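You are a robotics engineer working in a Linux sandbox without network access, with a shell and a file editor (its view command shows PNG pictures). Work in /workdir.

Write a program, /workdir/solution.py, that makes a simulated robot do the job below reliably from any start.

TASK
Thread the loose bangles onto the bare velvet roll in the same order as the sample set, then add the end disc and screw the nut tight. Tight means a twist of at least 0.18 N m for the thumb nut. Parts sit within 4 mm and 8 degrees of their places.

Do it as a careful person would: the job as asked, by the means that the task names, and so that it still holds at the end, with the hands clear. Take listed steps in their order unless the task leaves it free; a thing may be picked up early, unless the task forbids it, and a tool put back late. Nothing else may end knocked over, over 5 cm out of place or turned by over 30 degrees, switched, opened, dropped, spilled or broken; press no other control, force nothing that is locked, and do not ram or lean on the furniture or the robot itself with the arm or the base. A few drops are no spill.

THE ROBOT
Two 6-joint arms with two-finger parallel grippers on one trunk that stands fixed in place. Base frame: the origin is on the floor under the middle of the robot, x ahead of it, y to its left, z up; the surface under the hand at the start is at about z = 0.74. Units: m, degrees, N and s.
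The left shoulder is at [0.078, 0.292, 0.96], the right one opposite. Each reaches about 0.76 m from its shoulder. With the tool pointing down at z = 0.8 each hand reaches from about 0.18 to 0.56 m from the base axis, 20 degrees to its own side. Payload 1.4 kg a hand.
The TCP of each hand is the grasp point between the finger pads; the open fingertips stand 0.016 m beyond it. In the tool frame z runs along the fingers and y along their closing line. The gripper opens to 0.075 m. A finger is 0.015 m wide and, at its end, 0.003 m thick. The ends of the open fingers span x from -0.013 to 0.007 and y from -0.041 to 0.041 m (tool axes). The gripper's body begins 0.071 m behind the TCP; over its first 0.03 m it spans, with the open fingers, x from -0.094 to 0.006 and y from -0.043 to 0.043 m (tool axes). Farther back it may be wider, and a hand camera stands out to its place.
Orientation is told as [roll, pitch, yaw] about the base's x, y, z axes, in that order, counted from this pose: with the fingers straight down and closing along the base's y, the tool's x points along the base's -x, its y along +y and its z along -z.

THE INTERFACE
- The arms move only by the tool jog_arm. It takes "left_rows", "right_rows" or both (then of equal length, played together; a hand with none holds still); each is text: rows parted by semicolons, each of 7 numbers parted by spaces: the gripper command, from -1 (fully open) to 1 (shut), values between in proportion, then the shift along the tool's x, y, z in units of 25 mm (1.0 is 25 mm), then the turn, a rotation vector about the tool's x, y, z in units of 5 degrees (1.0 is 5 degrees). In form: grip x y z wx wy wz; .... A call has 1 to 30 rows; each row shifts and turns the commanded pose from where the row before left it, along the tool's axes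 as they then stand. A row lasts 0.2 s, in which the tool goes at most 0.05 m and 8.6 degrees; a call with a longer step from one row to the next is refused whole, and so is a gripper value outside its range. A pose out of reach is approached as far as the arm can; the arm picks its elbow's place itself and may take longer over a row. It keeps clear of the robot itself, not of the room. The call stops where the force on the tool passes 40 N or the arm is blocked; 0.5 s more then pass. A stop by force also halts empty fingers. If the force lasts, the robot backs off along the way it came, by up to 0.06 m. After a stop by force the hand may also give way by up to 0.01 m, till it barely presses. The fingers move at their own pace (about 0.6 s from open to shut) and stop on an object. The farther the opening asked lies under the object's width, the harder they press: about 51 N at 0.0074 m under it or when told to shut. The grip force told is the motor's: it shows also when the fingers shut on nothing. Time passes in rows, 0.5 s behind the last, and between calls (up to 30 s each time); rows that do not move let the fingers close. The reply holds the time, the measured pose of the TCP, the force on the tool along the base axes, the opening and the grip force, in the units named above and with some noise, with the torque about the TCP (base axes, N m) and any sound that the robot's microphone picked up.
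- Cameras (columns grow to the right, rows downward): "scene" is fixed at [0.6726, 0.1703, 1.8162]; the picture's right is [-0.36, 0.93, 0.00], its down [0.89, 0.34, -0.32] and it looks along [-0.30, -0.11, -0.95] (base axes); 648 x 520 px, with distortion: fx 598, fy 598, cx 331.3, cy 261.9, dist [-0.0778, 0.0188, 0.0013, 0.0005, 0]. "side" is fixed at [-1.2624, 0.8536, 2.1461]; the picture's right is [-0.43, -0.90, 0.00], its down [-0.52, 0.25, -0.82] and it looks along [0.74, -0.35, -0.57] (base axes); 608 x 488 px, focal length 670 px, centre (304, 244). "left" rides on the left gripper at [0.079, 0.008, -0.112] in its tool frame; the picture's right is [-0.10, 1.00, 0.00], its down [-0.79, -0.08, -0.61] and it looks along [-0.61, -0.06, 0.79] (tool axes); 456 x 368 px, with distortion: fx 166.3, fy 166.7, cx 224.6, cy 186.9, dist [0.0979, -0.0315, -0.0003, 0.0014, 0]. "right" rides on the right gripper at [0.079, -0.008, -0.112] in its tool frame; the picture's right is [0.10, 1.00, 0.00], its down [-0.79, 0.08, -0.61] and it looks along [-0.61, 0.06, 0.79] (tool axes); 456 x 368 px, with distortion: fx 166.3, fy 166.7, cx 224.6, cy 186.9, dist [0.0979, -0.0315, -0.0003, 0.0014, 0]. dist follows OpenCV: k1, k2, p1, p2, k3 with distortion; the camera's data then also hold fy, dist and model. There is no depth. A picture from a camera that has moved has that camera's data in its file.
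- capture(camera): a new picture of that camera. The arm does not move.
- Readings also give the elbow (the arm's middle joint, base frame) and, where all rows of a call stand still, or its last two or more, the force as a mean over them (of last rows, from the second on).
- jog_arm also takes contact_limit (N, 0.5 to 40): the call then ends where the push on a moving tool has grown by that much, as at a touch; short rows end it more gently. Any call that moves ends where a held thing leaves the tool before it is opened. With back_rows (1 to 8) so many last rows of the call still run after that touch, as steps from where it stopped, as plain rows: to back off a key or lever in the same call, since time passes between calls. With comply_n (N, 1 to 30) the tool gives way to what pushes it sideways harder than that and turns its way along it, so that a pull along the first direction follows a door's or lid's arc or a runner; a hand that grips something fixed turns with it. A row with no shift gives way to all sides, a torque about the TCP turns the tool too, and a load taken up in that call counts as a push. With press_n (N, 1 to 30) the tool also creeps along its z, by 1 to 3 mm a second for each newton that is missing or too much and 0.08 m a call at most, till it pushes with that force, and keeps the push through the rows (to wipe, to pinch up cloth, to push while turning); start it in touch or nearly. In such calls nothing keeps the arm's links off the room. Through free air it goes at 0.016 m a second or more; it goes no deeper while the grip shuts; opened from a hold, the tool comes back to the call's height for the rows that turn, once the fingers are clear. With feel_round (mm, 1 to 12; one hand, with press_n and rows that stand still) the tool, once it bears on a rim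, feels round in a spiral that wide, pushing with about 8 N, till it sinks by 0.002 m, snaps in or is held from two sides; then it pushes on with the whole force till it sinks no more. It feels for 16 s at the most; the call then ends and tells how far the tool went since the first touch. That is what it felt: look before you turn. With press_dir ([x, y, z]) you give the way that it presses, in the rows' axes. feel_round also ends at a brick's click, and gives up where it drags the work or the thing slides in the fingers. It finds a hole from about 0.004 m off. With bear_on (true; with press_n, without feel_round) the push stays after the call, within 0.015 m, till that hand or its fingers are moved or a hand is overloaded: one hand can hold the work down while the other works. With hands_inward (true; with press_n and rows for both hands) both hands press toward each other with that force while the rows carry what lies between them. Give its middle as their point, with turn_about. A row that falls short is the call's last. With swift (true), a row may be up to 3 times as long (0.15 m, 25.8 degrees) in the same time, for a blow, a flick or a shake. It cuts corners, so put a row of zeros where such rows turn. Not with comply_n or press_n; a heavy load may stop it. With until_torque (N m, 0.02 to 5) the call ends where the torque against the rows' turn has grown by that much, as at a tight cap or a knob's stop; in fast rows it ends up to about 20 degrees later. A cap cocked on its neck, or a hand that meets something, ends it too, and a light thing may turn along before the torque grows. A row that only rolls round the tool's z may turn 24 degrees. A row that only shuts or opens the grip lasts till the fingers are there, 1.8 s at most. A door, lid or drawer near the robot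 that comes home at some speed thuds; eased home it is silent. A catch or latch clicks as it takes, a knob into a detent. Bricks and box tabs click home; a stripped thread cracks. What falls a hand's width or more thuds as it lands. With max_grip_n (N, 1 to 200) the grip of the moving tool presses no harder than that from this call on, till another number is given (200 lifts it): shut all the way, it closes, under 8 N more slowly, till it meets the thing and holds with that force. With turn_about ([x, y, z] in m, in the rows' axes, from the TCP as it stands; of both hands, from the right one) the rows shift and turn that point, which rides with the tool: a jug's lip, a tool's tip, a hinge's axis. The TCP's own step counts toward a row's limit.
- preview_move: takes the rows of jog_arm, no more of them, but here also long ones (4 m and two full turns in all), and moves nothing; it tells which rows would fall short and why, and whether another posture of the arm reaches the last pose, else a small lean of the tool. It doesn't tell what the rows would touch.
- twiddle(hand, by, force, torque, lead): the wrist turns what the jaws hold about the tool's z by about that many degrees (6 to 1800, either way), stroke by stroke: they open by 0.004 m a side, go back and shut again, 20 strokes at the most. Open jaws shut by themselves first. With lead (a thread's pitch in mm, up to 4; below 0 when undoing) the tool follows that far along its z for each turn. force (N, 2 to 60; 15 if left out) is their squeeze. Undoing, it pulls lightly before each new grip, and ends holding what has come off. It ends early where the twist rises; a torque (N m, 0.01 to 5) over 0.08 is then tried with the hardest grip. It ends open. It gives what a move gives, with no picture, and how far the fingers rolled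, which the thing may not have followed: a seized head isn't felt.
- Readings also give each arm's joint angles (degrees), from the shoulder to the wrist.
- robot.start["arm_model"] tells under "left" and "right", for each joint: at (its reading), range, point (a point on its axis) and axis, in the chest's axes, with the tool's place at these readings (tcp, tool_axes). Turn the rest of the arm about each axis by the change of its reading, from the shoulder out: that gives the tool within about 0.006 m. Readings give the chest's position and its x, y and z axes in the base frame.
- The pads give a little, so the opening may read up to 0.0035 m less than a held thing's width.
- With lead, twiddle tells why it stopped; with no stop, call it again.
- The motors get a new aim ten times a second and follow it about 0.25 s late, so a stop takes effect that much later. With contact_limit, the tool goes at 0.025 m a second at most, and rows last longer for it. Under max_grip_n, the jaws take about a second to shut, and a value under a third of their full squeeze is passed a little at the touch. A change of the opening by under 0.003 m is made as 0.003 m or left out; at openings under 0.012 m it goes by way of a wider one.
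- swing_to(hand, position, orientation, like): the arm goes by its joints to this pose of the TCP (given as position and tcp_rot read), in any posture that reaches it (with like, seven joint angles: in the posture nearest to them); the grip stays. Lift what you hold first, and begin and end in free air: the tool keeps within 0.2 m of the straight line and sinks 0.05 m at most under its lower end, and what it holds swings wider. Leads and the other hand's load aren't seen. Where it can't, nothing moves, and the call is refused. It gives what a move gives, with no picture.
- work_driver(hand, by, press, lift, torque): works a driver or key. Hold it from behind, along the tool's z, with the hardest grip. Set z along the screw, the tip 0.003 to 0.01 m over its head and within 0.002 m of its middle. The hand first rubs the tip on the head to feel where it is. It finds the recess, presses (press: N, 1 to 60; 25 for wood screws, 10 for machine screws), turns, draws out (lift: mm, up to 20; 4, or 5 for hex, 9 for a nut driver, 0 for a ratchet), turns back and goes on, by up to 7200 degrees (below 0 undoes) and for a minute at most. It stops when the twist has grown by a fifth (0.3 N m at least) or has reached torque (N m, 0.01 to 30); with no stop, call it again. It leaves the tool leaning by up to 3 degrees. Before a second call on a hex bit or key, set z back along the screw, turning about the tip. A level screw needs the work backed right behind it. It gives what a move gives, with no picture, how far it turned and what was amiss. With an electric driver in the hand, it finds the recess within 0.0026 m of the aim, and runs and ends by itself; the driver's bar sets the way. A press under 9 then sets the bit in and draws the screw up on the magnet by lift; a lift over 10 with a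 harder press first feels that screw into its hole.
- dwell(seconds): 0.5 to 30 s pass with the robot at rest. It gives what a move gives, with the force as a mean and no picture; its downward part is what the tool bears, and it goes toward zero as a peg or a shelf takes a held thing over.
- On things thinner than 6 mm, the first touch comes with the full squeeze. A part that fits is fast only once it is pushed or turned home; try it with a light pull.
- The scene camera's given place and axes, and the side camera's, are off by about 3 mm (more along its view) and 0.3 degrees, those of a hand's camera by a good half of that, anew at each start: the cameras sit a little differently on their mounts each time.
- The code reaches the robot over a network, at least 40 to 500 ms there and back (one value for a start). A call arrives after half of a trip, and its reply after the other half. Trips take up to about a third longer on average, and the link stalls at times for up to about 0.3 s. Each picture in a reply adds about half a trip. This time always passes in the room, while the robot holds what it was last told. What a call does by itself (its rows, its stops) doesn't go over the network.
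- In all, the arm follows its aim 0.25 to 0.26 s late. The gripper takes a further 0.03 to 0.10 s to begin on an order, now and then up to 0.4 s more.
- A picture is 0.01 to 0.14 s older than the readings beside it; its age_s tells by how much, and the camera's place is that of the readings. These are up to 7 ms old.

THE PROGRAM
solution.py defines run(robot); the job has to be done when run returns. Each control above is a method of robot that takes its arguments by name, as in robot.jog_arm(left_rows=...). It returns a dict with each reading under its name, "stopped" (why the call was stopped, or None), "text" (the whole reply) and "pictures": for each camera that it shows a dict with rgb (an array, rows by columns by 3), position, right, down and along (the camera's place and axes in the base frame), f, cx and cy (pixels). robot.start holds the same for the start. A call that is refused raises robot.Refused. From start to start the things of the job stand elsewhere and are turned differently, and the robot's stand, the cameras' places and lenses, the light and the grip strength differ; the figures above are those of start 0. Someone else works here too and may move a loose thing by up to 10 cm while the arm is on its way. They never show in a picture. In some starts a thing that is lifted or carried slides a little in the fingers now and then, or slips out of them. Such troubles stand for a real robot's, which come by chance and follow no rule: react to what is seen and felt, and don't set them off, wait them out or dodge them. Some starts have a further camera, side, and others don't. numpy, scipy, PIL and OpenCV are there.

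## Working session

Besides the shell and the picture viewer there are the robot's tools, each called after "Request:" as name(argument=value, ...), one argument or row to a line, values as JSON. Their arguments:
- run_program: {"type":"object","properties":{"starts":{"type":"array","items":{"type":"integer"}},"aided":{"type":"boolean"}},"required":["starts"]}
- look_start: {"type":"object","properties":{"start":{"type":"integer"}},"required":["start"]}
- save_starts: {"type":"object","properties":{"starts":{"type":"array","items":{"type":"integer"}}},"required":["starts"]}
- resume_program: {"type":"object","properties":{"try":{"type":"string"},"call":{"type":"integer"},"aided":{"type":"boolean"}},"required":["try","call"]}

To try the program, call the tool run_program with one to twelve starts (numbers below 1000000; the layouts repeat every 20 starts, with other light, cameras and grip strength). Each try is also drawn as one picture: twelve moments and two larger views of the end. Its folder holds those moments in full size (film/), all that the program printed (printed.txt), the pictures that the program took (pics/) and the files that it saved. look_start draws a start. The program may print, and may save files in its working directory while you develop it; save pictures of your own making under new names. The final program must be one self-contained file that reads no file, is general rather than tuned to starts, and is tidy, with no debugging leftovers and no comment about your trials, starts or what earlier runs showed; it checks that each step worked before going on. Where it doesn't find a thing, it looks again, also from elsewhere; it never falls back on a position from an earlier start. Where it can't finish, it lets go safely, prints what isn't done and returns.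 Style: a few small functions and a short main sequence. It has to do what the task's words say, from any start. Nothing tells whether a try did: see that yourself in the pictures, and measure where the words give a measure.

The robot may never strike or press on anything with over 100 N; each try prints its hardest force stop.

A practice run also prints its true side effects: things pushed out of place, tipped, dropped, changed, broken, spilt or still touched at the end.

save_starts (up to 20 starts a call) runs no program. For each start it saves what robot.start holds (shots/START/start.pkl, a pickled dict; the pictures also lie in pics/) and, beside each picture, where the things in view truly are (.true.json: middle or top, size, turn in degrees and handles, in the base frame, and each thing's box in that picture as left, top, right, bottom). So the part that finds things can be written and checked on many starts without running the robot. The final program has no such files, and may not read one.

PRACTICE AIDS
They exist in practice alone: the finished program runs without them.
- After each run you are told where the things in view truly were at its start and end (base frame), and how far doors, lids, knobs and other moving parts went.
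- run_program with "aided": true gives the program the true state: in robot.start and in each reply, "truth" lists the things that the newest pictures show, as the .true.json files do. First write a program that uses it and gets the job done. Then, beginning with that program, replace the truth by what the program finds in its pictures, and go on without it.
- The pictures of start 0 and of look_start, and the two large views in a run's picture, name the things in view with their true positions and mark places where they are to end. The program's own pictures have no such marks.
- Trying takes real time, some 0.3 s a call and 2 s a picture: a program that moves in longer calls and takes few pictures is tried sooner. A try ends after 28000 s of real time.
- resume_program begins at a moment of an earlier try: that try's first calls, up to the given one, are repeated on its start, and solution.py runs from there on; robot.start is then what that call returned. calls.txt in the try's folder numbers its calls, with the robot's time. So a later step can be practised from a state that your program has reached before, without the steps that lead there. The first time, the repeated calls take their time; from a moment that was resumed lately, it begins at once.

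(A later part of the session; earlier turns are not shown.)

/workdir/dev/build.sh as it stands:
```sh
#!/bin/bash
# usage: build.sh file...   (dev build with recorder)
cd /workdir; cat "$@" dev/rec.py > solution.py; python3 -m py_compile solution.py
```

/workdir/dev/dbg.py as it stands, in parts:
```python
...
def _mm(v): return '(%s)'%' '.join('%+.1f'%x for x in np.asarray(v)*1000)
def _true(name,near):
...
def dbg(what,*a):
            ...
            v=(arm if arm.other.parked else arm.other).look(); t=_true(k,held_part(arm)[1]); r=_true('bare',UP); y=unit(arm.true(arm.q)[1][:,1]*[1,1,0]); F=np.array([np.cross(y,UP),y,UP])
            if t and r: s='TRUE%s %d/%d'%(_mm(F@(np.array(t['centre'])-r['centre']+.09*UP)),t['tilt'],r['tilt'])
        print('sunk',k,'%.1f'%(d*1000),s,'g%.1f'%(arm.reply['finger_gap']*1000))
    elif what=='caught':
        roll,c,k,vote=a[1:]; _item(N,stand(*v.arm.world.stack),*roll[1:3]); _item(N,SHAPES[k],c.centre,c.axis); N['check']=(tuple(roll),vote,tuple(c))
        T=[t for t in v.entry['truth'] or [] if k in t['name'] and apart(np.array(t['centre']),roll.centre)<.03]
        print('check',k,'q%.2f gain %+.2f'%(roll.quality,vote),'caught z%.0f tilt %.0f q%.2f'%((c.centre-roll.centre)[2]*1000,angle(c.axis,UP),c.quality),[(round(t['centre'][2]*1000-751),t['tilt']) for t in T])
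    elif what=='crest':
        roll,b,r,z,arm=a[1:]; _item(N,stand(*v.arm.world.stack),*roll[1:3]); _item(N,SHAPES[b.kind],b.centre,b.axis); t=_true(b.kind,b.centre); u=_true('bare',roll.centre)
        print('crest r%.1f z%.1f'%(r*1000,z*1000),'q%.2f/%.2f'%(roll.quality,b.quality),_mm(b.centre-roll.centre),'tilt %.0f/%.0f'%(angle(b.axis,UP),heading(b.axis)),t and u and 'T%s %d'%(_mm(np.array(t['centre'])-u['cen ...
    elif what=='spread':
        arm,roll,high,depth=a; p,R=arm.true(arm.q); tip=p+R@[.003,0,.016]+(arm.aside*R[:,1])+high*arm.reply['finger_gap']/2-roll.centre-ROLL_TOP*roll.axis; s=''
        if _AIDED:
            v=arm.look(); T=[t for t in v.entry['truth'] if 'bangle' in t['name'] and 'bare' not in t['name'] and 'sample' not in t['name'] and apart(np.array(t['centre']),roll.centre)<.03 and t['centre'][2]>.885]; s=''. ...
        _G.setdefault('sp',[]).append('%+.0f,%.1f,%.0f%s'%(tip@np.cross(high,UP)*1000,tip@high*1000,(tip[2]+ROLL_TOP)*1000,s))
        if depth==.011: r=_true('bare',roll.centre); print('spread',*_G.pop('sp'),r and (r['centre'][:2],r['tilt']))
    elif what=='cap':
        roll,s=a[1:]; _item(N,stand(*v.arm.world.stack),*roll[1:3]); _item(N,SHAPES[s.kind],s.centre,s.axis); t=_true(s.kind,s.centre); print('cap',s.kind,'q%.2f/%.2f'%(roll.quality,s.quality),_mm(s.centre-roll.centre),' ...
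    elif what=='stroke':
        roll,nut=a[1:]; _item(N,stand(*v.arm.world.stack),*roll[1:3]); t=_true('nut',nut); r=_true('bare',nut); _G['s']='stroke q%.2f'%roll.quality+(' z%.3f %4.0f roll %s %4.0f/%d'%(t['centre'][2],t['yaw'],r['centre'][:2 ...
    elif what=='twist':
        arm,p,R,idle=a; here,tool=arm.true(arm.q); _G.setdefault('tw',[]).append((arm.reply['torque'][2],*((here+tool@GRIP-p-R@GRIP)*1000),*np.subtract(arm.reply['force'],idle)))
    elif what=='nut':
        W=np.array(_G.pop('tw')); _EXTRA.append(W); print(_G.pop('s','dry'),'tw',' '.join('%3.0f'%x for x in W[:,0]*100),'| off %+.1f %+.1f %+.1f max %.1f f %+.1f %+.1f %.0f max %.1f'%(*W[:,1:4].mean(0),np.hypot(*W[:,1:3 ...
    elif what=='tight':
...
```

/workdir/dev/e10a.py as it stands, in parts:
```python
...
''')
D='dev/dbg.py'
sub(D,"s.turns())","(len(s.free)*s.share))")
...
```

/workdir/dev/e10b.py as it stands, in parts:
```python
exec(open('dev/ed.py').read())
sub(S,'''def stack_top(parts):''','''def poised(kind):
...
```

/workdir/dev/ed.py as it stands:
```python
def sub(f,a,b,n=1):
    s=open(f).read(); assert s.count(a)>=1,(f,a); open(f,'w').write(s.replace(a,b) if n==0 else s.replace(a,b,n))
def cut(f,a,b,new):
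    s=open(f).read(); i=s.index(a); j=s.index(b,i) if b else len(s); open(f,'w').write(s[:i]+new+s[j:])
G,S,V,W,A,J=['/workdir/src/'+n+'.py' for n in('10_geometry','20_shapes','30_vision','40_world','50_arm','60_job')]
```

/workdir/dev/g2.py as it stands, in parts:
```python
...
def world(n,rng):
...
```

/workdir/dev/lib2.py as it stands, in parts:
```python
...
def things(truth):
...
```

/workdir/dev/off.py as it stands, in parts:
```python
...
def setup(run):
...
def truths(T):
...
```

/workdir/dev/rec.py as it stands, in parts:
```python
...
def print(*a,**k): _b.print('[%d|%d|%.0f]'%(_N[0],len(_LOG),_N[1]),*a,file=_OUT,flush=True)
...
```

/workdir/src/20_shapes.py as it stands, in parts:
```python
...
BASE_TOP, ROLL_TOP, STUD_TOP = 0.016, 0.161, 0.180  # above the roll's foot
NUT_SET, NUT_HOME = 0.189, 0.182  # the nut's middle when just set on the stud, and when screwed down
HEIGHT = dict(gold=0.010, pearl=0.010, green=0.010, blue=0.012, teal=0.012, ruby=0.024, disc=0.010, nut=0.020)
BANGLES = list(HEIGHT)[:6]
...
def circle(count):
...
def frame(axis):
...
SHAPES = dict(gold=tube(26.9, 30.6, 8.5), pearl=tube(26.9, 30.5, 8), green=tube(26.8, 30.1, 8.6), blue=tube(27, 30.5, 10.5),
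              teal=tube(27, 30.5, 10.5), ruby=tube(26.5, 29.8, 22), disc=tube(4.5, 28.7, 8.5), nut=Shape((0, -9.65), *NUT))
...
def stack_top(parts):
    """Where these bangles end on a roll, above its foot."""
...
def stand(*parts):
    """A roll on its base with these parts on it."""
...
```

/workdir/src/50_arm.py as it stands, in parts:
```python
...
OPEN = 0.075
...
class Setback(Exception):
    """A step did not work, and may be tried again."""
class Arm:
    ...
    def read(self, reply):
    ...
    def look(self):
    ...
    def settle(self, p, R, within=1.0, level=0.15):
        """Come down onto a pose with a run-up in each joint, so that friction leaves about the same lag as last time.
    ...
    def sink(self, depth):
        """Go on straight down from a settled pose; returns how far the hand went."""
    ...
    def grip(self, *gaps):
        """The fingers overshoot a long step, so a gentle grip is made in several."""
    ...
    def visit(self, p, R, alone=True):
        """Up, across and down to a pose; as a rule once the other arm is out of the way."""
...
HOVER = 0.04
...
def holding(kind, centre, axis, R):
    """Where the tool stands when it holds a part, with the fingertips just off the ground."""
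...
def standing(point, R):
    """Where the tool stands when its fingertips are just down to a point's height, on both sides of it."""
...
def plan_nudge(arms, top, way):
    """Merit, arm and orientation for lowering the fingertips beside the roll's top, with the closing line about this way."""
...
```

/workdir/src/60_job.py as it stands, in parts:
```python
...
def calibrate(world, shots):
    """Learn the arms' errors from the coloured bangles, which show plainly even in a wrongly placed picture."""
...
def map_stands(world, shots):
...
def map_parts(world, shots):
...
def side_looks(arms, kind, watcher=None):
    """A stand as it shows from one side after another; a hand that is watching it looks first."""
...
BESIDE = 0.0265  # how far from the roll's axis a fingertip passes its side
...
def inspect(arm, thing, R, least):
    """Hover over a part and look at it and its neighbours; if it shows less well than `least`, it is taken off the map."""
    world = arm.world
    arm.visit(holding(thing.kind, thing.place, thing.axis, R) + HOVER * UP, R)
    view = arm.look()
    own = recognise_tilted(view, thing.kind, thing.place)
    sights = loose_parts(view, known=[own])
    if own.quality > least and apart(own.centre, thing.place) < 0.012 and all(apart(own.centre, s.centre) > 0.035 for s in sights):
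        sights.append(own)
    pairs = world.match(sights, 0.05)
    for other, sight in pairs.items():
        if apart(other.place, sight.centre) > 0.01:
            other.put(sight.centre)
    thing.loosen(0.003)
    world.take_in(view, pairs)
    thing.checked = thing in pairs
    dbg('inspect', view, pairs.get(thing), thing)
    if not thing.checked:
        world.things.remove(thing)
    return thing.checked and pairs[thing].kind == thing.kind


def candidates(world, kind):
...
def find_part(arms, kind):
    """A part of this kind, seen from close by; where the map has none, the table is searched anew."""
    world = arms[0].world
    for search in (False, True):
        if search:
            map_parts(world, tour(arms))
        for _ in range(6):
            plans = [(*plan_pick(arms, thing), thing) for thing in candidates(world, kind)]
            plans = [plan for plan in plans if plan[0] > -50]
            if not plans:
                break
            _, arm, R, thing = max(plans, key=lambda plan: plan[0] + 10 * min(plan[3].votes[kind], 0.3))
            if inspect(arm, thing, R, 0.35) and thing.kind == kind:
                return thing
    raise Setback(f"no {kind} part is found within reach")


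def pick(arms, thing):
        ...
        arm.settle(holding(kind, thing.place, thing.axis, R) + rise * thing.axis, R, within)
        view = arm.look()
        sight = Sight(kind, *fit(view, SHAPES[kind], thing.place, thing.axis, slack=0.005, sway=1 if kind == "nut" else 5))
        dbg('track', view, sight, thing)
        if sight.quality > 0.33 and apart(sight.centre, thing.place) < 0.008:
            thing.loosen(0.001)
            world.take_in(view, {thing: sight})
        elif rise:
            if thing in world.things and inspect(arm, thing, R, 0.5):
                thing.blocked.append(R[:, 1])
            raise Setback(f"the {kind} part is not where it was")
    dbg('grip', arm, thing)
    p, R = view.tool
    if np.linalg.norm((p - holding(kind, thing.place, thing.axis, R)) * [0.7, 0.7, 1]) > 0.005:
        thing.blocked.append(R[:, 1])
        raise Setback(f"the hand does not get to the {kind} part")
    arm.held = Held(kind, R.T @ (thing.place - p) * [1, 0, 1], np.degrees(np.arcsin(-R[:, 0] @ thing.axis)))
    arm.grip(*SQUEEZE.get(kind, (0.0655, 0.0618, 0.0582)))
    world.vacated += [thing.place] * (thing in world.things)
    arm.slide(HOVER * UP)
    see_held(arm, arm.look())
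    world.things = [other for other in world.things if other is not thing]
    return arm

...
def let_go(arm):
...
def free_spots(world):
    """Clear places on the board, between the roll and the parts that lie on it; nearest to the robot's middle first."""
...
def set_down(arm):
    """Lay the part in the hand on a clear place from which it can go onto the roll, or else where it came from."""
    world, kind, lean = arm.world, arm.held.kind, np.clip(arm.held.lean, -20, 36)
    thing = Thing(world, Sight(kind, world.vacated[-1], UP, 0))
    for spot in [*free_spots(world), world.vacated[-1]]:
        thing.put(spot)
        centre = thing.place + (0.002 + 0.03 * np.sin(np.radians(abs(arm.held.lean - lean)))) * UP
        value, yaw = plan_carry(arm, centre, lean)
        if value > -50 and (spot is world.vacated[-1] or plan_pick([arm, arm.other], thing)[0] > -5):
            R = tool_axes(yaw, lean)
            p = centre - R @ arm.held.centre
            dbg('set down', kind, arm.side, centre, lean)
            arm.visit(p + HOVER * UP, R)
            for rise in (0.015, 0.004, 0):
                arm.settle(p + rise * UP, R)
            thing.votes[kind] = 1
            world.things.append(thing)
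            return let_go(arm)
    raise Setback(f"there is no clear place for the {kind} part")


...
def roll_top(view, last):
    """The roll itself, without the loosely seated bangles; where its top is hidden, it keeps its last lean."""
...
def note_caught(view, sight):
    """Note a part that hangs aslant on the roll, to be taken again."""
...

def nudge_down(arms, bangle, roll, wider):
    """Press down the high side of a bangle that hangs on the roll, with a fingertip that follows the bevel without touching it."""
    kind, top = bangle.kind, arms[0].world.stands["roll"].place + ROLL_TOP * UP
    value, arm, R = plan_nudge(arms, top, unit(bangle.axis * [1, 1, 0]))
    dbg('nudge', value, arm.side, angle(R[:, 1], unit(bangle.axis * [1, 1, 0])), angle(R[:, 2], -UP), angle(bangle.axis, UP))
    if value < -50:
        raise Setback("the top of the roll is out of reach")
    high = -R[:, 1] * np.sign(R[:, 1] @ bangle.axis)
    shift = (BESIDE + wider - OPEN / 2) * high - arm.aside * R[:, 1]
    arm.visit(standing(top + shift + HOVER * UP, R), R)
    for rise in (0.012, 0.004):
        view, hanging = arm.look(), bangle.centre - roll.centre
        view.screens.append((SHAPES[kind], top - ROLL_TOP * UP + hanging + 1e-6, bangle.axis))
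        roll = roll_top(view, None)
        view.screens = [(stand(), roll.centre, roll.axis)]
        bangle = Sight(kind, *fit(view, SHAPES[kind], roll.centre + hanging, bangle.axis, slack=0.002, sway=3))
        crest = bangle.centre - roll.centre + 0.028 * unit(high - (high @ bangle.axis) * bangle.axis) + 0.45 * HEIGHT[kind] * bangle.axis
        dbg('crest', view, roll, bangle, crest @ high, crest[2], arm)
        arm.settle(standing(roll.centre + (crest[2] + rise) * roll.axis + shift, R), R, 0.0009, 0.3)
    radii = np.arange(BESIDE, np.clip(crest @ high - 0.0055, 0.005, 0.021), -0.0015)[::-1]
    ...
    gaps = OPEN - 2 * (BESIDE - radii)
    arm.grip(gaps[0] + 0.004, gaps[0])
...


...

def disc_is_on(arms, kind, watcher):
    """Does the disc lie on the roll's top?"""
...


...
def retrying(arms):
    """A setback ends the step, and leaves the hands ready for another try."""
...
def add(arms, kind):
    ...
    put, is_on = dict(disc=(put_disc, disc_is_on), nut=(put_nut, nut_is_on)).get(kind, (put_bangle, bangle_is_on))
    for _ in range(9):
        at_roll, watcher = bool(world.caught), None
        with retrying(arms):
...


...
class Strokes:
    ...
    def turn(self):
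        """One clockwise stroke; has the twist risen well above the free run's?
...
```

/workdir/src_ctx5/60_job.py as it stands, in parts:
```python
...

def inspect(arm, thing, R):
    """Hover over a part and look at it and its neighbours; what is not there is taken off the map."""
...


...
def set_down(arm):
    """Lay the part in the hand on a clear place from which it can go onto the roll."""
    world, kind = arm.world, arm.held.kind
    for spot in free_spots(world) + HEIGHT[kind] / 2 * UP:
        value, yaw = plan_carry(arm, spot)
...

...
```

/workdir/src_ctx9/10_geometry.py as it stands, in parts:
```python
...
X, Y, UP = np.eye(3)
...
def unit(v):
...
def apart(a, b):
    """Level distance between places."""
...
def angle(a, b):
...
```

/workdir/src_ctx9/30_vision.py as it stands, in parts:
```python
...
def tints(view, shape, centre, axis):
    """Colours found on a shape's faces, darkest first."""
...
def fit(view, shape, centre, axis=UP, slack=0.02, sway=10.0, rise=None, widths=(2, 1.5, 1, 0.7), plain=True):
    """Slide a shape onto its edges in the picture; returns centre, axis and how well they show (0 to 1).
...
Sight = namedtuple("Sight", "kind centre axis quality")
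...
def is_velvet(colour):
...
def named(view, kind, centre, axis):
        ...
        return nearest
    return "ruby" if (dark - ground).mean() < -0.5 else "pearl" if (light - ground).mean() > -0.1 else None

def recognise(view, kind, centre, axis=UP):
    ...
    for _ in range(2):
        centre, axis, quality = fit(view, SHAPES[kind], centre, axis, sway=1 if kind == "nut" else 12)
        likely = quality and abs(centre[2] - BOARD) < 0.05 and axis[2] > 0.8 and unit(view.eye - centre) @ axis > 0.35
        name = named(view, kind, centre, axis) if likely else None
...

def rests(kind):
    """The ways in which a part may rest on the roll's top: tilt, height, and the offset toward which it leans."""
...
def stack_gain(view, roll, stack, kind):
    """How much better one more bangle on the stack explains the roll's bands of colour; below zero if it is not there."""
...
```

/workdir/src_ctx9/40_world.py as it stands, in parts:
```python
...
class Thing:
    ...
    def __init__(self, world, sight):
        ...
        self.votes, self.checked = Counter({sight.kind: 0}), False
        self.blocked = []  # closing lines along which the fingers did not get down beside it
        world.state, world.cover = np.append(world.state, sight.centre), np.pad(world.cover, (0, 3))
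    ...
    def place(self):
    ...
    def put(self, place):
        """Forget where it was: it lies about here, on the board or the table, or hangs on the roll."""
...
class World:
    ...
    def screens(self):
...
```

```bash
cd /workdir && cp -r src src_ctx10a && cat > dev/e10c.py <<'EOF'
exec(open('dev/ed.py').read())
cut(J,'def nudge_down(','def disc_is_on(','''def nudge_down(arms, bangle, roll, deeper):
    """Press down the high side of a bangle that hangs on the roll, with a fingertip that follows the bevel outward."""
    kind, foot = bangle.kind, arms[0].world.stands["roll"].place
    value, arm, R = plan_nudge(arms, foot + ROLL_TOP * UP, unit(bangle.axis * [1, 1, 0]))
    dbg('nudge', value, arm.side, angle(R[:, 1], unit(bangle.axis * [1, 1, 0])), angle(R[:, 2], -UP), angle(bangle.axis, UP))
    if value < -50:
        raise Setback("the top of the roll is out of reach")
    hanging, high = (bangle.centre - roll.centre) @ frame(roll.axis), -R[:, 1] * np.sign(R[:, 1] @ bangle.axis)
    shift = (BESIDE - OPEN / 2) * high - arm.aside * R[:, 1]
    arm.visit(standing(foot + (ROLL_TOP + HOVER) * UP + shift, R), R)
    for rise in (0.012, 0.004):
        view = arm.look()
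        view.screens.append((SHAPES[kind], foot + hanging, bangle.axis))
        roll = roll_top(view, None)
        view.screens = [(stand(), roll.centre, roll.axis)]
        bangle = Sight(kind, *fit(view, SHAPES[kind], roll.centre + frame(roll.axis) @ hanging, bangle.axis, slack=0.003, sway=3))
        ray = roll.centre + hanging[2] * roll.axis - view.eye  # the roll's axis lies this way; the bangle tells better how far
        foot = view.eye + ray * (bangle.centre - view.eye)[2] / ray[2] - hanging[2] * UP
        crest = bangle.centre - foot + 0.028 * unit(high - (high @ bangle.axis) * bangle.axis) + 0.45 * HEIGHT[kind] * bangle.axis
        dbg('crest', view, roll, bangle, crest @ high, crest[2], arm, foot)
        arm.settle(standing(foot + (crest[2] + rise) * UP + shift, R), R, 0.0009, 0.3)
    radii = np.arange(BESIDE, np.clip(crest @ high - 0.0055, 0.005, 0.021), -0.0015)[::-1]
    heights = np.maximum(np.linspace(crest[2] + 0.002, 0.149, len(radii)), np.interp(radii, [0.019, BESIDE], [0.1615, 0.149])) - deeper
    gaps = OPEN - 2 * (BESIDE - radii)
    arm.grip(gaps[0] + 0.004, gaps[0])
    for arm.gap, depth in zip([*gaps, OPEN], -np.diff([crest[2] + 0.004, *heights, 0.137])):
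        arm.sink(depth)
        dbg('spread', arm, foot, high, depth)
    dbg('spread', arm, foot, high, None)
    let_go(arm)


def bangle_is_on(arms, kind, watcher):
    """Has the bangle come down onto the stack? If it hangs on the roll's top, it is helped down."""
    for tried, deeper in enumerate([0.0015, 0.003, 0, 0.0045] * 2 + [None]):
        for view, roll in itertools.islice(side_looks(arms, "roll", watcher), 3):
            gain, bangle = stack_gain(view, roll, arms[0].world.stack, kind), on_top([(view, roll)], kind)
            dbg('caught', view, roll, bangle, kind, gain)
            hangs = angle(bangle.axis, roll.axis) > 9 and bangle.quality > 0.5 + gain / 4
            if gain > 0.04 and (not hangs or tried > 3):
                return True
            if hangs:
                break
        else:
            return False
        if deeper is None:
            return note_caught(view, bangle)
        watcher = None
        with retrying(arms):
            nudge_down(arms, bangle, roll, deeper)


''')
cut(V,'def rests(kind):','BANDS = ','''def rests(kind, stack):
    """The ways in which a part may rest at the roll's top: tilt, height, and the offset toward which it leans."""
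    ways = dict(disc=[(0, 0.167, 0)], nut=[(0, NUT_HOME, 0), (0, NUT_SET, 0), (26, 0.187, 0.009)]).get(kind) or [
        (tilt, height + HEIGHT[kind] * 0.4, off) for tilt, height, off in ((17, 0.142, 0.001), (32, 0.143, 0.004), (43, 0.146, 0.009))]
    if kind in BANGLES and stack_top(stack) > 0.125:
        ways.append((0, stack_top(stack) + HEIGHT[kind] / 2 - 0.001, 0))
    return [(tilt, height, off, way) for tilt, height, off in ways for way in circle(12 if tilt else 1)]


def on_top(looks, kind):
    """The part at the roll's top, as it best fits all these looks at the roll."""
    sights = []
    for tilt, height, off, way in rests(kind, looks[0][0].arm.world.stack):
        qualities = []
        for view, roll in looks:
            view.screens = [(stand(), roll.centre, roll.axis)] * (kind in BANGLES)
            guess = roll.centre + height * roll.axis + off * way, turn(np.cross(roll.axis, way), tilt) @ roll.axis
            centre, axis, quality = fit(view, SHAPES[kind], *guess, slack=0.002 if tilt else 0.001, sway=6 if tilt and kind != "nut" else 2,
                                        rise=0.002 if tilt else 0.004, widths=(2, 1.2, 0.7))
            if kind in BANGLES:
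                as_guessed = angle(axis, roll.axis) > 9 if tilt else 1.1 * (abs(centre - guess[0])[2] < 0.004)
                quality *= as_guessed * (1 - is_velvet(tints(view, SHAPES[kind], centre, axis)).mean())
            qualities.append(quality)
        sights.append(Sight(kind, centre, axis, np.mean(qualities)))
    return max(sights, key=lambda sight: sight.quality)


''')
sub(V,'''return "ruby" if (dark - ground).mean() < -0.5 else "pearl" if (light - ground).mean() > -0.1 else None''',
'''return "pearl" if (light - ground).mean() > -0.1 else "ruby" if (dark - ground).mean() < -0.5 else None''')
sub(V,'''        centre, axis, quality = fit(view, SHAPES[kind], centre, axis, sway=1 if kind == "nut" else 12)
''','''        fits = [fit(view, SHAPES[kind], centre, axis, sway=1 if kind == "nut" else 12, plain=plain) for plain in {True, kind != "pearl"}]
        centre, axis, quality = max(fits, key=lambda found: found[2])
''')
# inspect: look from other sides before giving up on a thing
sub(J,'''if it shows less well than `least`, it is taken off the map."""''','''if it shows less well than `least`, that side is avoided."""''')
sub(J,'''    if not thing.checked:
        world.things.remove(thing)
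''','''    if not thing.checked:
        thing.blocked.append(R[:, 1])
        if len(thing.blocked) > 2:
            world.things.remove(thing)
''')
sub(J,"        for _ in range(6):\n            plans","        for _ in range(9):\n            plans")
sub(J,"plan[0] + 10 * min(plan[3].votes[kind], 0.3))","plan[0] + 10 * min(plan[3].votes[kind], 0.3) - 25 * len(plan[3].blocked))")
sub(W,"# closing lines along which the fingers did not get down beside it","# closing lines with which it could not be seen or taken")
sub(J,'''            if thing in world.things and inspect(arm, thing, R, 0.5):
                thing.blocked.append(R[:, 1])
            raise Setback(f"the {kind} part is not where it was")
    dbg('grip', arm, thing)
    p, R = view.tool
    if np.linalg.norm((p - holding(kind, thing.place, thing.axis, R)) * [0.7, 0.7, 1]) > 0.005:
        thing.blocked.append(R[:, 1])
''','''            thing.blocked.append(R[:, 1])
            raise Setback(f"the {kind} part is not where it was")
    dbg('grip', arm, thing)
    p, R = view.tool
    thing.blocked.append(R[:, 1])
    if np.linalg.norm((p - holding(kind, thing.place, thing.axis, R)) * [0.7, 0.7, 1]) > 0.005:
''')
sub(J,'''    world, kind, lean = arm.world, arm.held.kind, np.clip(arm.held.lean, -20, 36)
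''','''    world, kind = arm.world, arm.held.kind
''')
sub(J,'''    for spot in [*free_spots(world), world.vacated[-1]]:
        thing.put(spot)
''','''    for spot in [*free_spots(world), world.vacated[-1]]:
        thing.put(spot)
        lean = np.clip(arm.held.lean, -20 if spot is world.vacated[-1] else -4, 36)
''')
D='dev/dbg.py'
sub(D,"roll,b,r,z,arm=a[1:];","roll,b,r,z,arm,foot=a[1:];")
sub(D,"_mm(b.centre-roll.centre),'tilt %.0f/%.0f'","_mm(b.centre-foot),'dz%.0f'%((foot-roll.centre)[2]*1000),'tilt %.0f/%.0f'")
sub(D,"arm,roll,high,depth=a;","arm,foot,high,depth=a;")
sub(D,"-roll.centre-ROLL_TOP*roll.axis; s=''\n        if _AIDED:","-foot-ROLL_TOP*UP; s=''\n        if depth is None: r=_true('bare',foot); return print('spread',*_G.pop('sp'),r and (r['centre'][:2],r['tilt']))\n        if _AIDED:")
sub(D,"apart(np.array(t['centre']),roll.centre)<.03 and t['centre'][2]>.885]; s=''.join('T%d/%d'%(t['centre'][2]*1000-751,t['tilt'])","apart(np.array(t['centre']),foot)<.03 and t['centre'][2]>.885]; s=''.join('T%d'%(t['tilt'])")
sub(D,"        if depth==.011: r=_true('bare',roll.centre); print('spread',*_G.pop('sp'),r and (r['centre'][:2],r['tilt']))\n","")
EOF
python3 dev/e10c.py; sed -n '/^def inspect/,/^def candidates/p' src/60_job.py; sed -n '/^def pick/,/^def held_part/p' src/60_job.py
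```

```text
def inspect(arm, thing, R, least):
    """Hover over a part and look at it and its neighbours; if it shows less well than `least`, that side is avoided."""
    world = arm.world
    arm.visit(holding(thing.kind, thing.place, thing.axis, R) + HOVER * UP, R)
    view = arm.look()
    own = recognise_tilted(view, thing.kind, thing.place)
    sights = loose_parts(view, known=[own])
    if own.quality > least and apart(own.centre, thing.place) < 0.012 and all(apart(own.centre, s.centre) > 0.035 for s in sights):
        sights.append(own)
    pairs = world.match(sights, 0.05)
    for other, sight in pairs.items():
        if apart(other.place, sight.centre) > 0.01:
            other.put(sight.centre)
    thing.loosen(0.003)
    world.take_in(view, pairs)
    thing.checked = thing in pairs
    dbg('inspect', view, pairs.get(thing), thing)
    if not thing.checked:
        thing.blocked.append(R[:, 1])
        if len(thing.blocked) > 2:
            world.things.remove(thing)
    return thing.checked and pairs[thing].kind == thing.kind


def candidates(world, kind):
def pick(arms, thing):
    """Take a part from outside with a light grip, and lift it; returns the arm that holds it."""
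    world, kind = thing.world, thing.kind
    value, arm, R = plan_pick(arms, thing)
    if value < -50:
        raise Setback(f"the {kind} part is out of reach")
    tilt = frame(thing.axis).T @ R
    arm.visit(holding(kind, thing.place, thing.axis, R) + HOVER * UP, R)
    for rise, within in ((HEIGHT[kind] + 0.012, 0.005), (0.006, 1), (0, 0.002)):
        R = frame(thing.axis) @ tilt
        arm.settle(holding(kind, thing.place, thing.axis, R) + rise * thing.axis, R, within)
        view = arm.look()
        sight = Sight(kind, *fit(view, SHAPES[kind], thing.place, thing.axis, slack=0.005, sway=1 if kind == "nut" else 5))
        dbg('track', view, sight, thing)
        if sight.quality > 0.33 and apart(sight.centre, thing.place) < 0.008:
            thing.loosen(0.001)
            world.take_in(view, {thing: sight})
        elif rise:
            thing.blocked.append(R[:, 1])
            raise Setback(f"the {kind} part is not where it was")
    dbg('grip', arm, thing)
    p, R = view.tool
    thing.blocked.append(R[:, 1])
    if np.linalg.norm((p - holding(kind, thing.place, thing.axis, R)) * [0.7, 0.7, 1]) > 0.005:
        raise Setback(f"the hand does not get to the {kind} part")
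    arm.held = Held(kind, R.T @ (thing.place - p) * [1, 0, 1], np.degrees(np.arcsin(-R[:, 0] @ thing.axis)))
    arm.grip(*SQUEEZE.get(kind, (0.0655, 0.0618, 0.0582)))
    world.vacated += [thing.place] * (thing in world.things)
    arm.slide(HOVER * UP)
    see_held(arm, arm.look())
    world.things = [other for other in world.things if other is not thing]
    return arm


def held_part(arm, shift=0.0, tip=0.0):
```

```bash
cd /workdir && cat > dev/e10d.py <<'EOF'
exec(open('dev/ed.py').read())
sub(J,"def inspect(arm, thing, R, least):","def inspect(arm, thing, R):")
sub(J,"if it shows less well than `least`, that side is avoided.","what does not show from three sides is taken off the map.")
sub(J,"own.quality > least","own.quality > 0.35")
sub(J,"inspect(arm, thing, R, 0.35)","inspect(arm, thing, R)")
EOF
python3 dev/e10d.py; cat > dev/t10.py <<'EOF'
"""survey check on logged tours: t10.py RUN..."""
from off import *
exec(open('/workdir/src/60_job.py').read())
def dbg(*a): pass
for run in sys.argv[1:]:
    D,W,A=setup(run); t0=time.time()
    shots=[(dict(e['pic'],gap=.075),A[e['side']]) for e in D['log'][:16]]
    calibrate(W,shots); map_stands(W,shots); map_parts(W,shots)
    T=truths({str(t['centre']):t for e in D['log'][:16] for t in e['truth']}.values()); U=[]
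    for k,c,t in T:
        if not any(k==k2 and apart(c,c2)<.01 for k2,c2,_ in U): U.append((k,c,t))
    s=''; things=list(W.things)+list(W.stands.values())
    off=np.median([min(things,key=lambda t:apart(t.place,c)).place-c for k,c,_ in U],axis=0)
    for k,c,_ in U:
        t=min(things,key=lambda t:apart(t.place,c+off))
        if apart(t.place,c+off)>.03: s+=' MISSING %s(%.2f,%.2f)'%(k,*c[:2])
        else:
            things.remove(t) if len(things)>1 else None
            if t.kind!=k: s+=' %s as %s'%(k,t.kind)
            elif k in('pearl','ruby'): s+=' %s:%.2f/%.2f'%(k[0],t.votes[k],sum(t.votes.values())-t.votes[k])
    print(run,len(U),len(W.things),(off*1000).round(),s,'extra',[(t.kind,t.place[:2].round(2)) for t in things[1:]],'%.0fs'%(time.time()-t0),flush=True)
EOF
export OMP_NUM_THREADS=1 OPENBLAS_NUM_THREADS=1; (python3 dev/t10.py 031_start70{0,1,2,4,5,6} > /tmp/a.txt 2>&1 &  python3 dev/t10.py 031_start7{08,09,11,12,13,16} > /tmp/b.txt 2>&1; wait); cat /tmp/a.txt /tmp/b.txt | cut -c1-220
```

```text
031_start700 15 15 [ 1. -5. -0.]  p:1.49/0.00 r:0.58/0.06 p:0.46/0.03 extra [('teal', array([ 0.38, -0.13]))] 50s
031_start701 15 15 [ 8. -1.  0.]  p:1.22/0.00 r:0.63/0.05 p:1.16/0.00 extra [('nut', array([0.43, 0.39]))] 49s
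031_start702 15 13 [-12.  -0.   0.]  p:0.80/0.00 r:0.25/0.16 p:0.47/0.07 extra [] 58s
031_start704 15 13 [-13.   0.   1.]  p:1.06/0.00 r:0.60/0.00 p:1.16/0.00 extra [] 51s
031_start705 15 13 [ 5. -2.  0.]  p:1.22/0.00 r:0.83/0.00 p:0.99/0.00 extra [] 51s
031_start706 15 13 [-7.  0. -0.]  p:1.28/0.00 r:0.74/0.06 p:0.74/0.00 extra [] 53s
031_start708 15 14 [-0. -3.  1.]  p:0.60/0.00 r:0.45/0.21 p:0.90/0.00 extra [] 49s
031_start709 15 13 [ 1. -3. -0.]  p:0.98/0.00 r:0.62/0.16 p:0.89/0.00 extra [] 52s
031_start711 15 15 [-7. -2.  0.]  p:1.39/0.00 r:0.60/0.00 p:1.39/0.00 extra [('nut', array([0.5 , 0.23]))] 56s
031_start712 15 13 [-2. -1.  0.]  p:0.89/0.00 ruby as green p:0.72/0.00 extra [] 51s
031_start713 15 14 [ 2.  0. -1.]  p:0.96/0.00 r:0.64/0.25 p:1.08/0.00 extra [] 52s
031_start716 15 13 [-11.   2.  -0.]  p:0.82/0.00 r:0.13/0.00 p:1.11/0.00 extra [] 54s
```

```bash
cd /workdir && bash dev/build.sh src/*.py dev/dbg.py dev/modes.py && rm -rf src_ctx10a && cp -r src src_032
```

```text
(no output)
```

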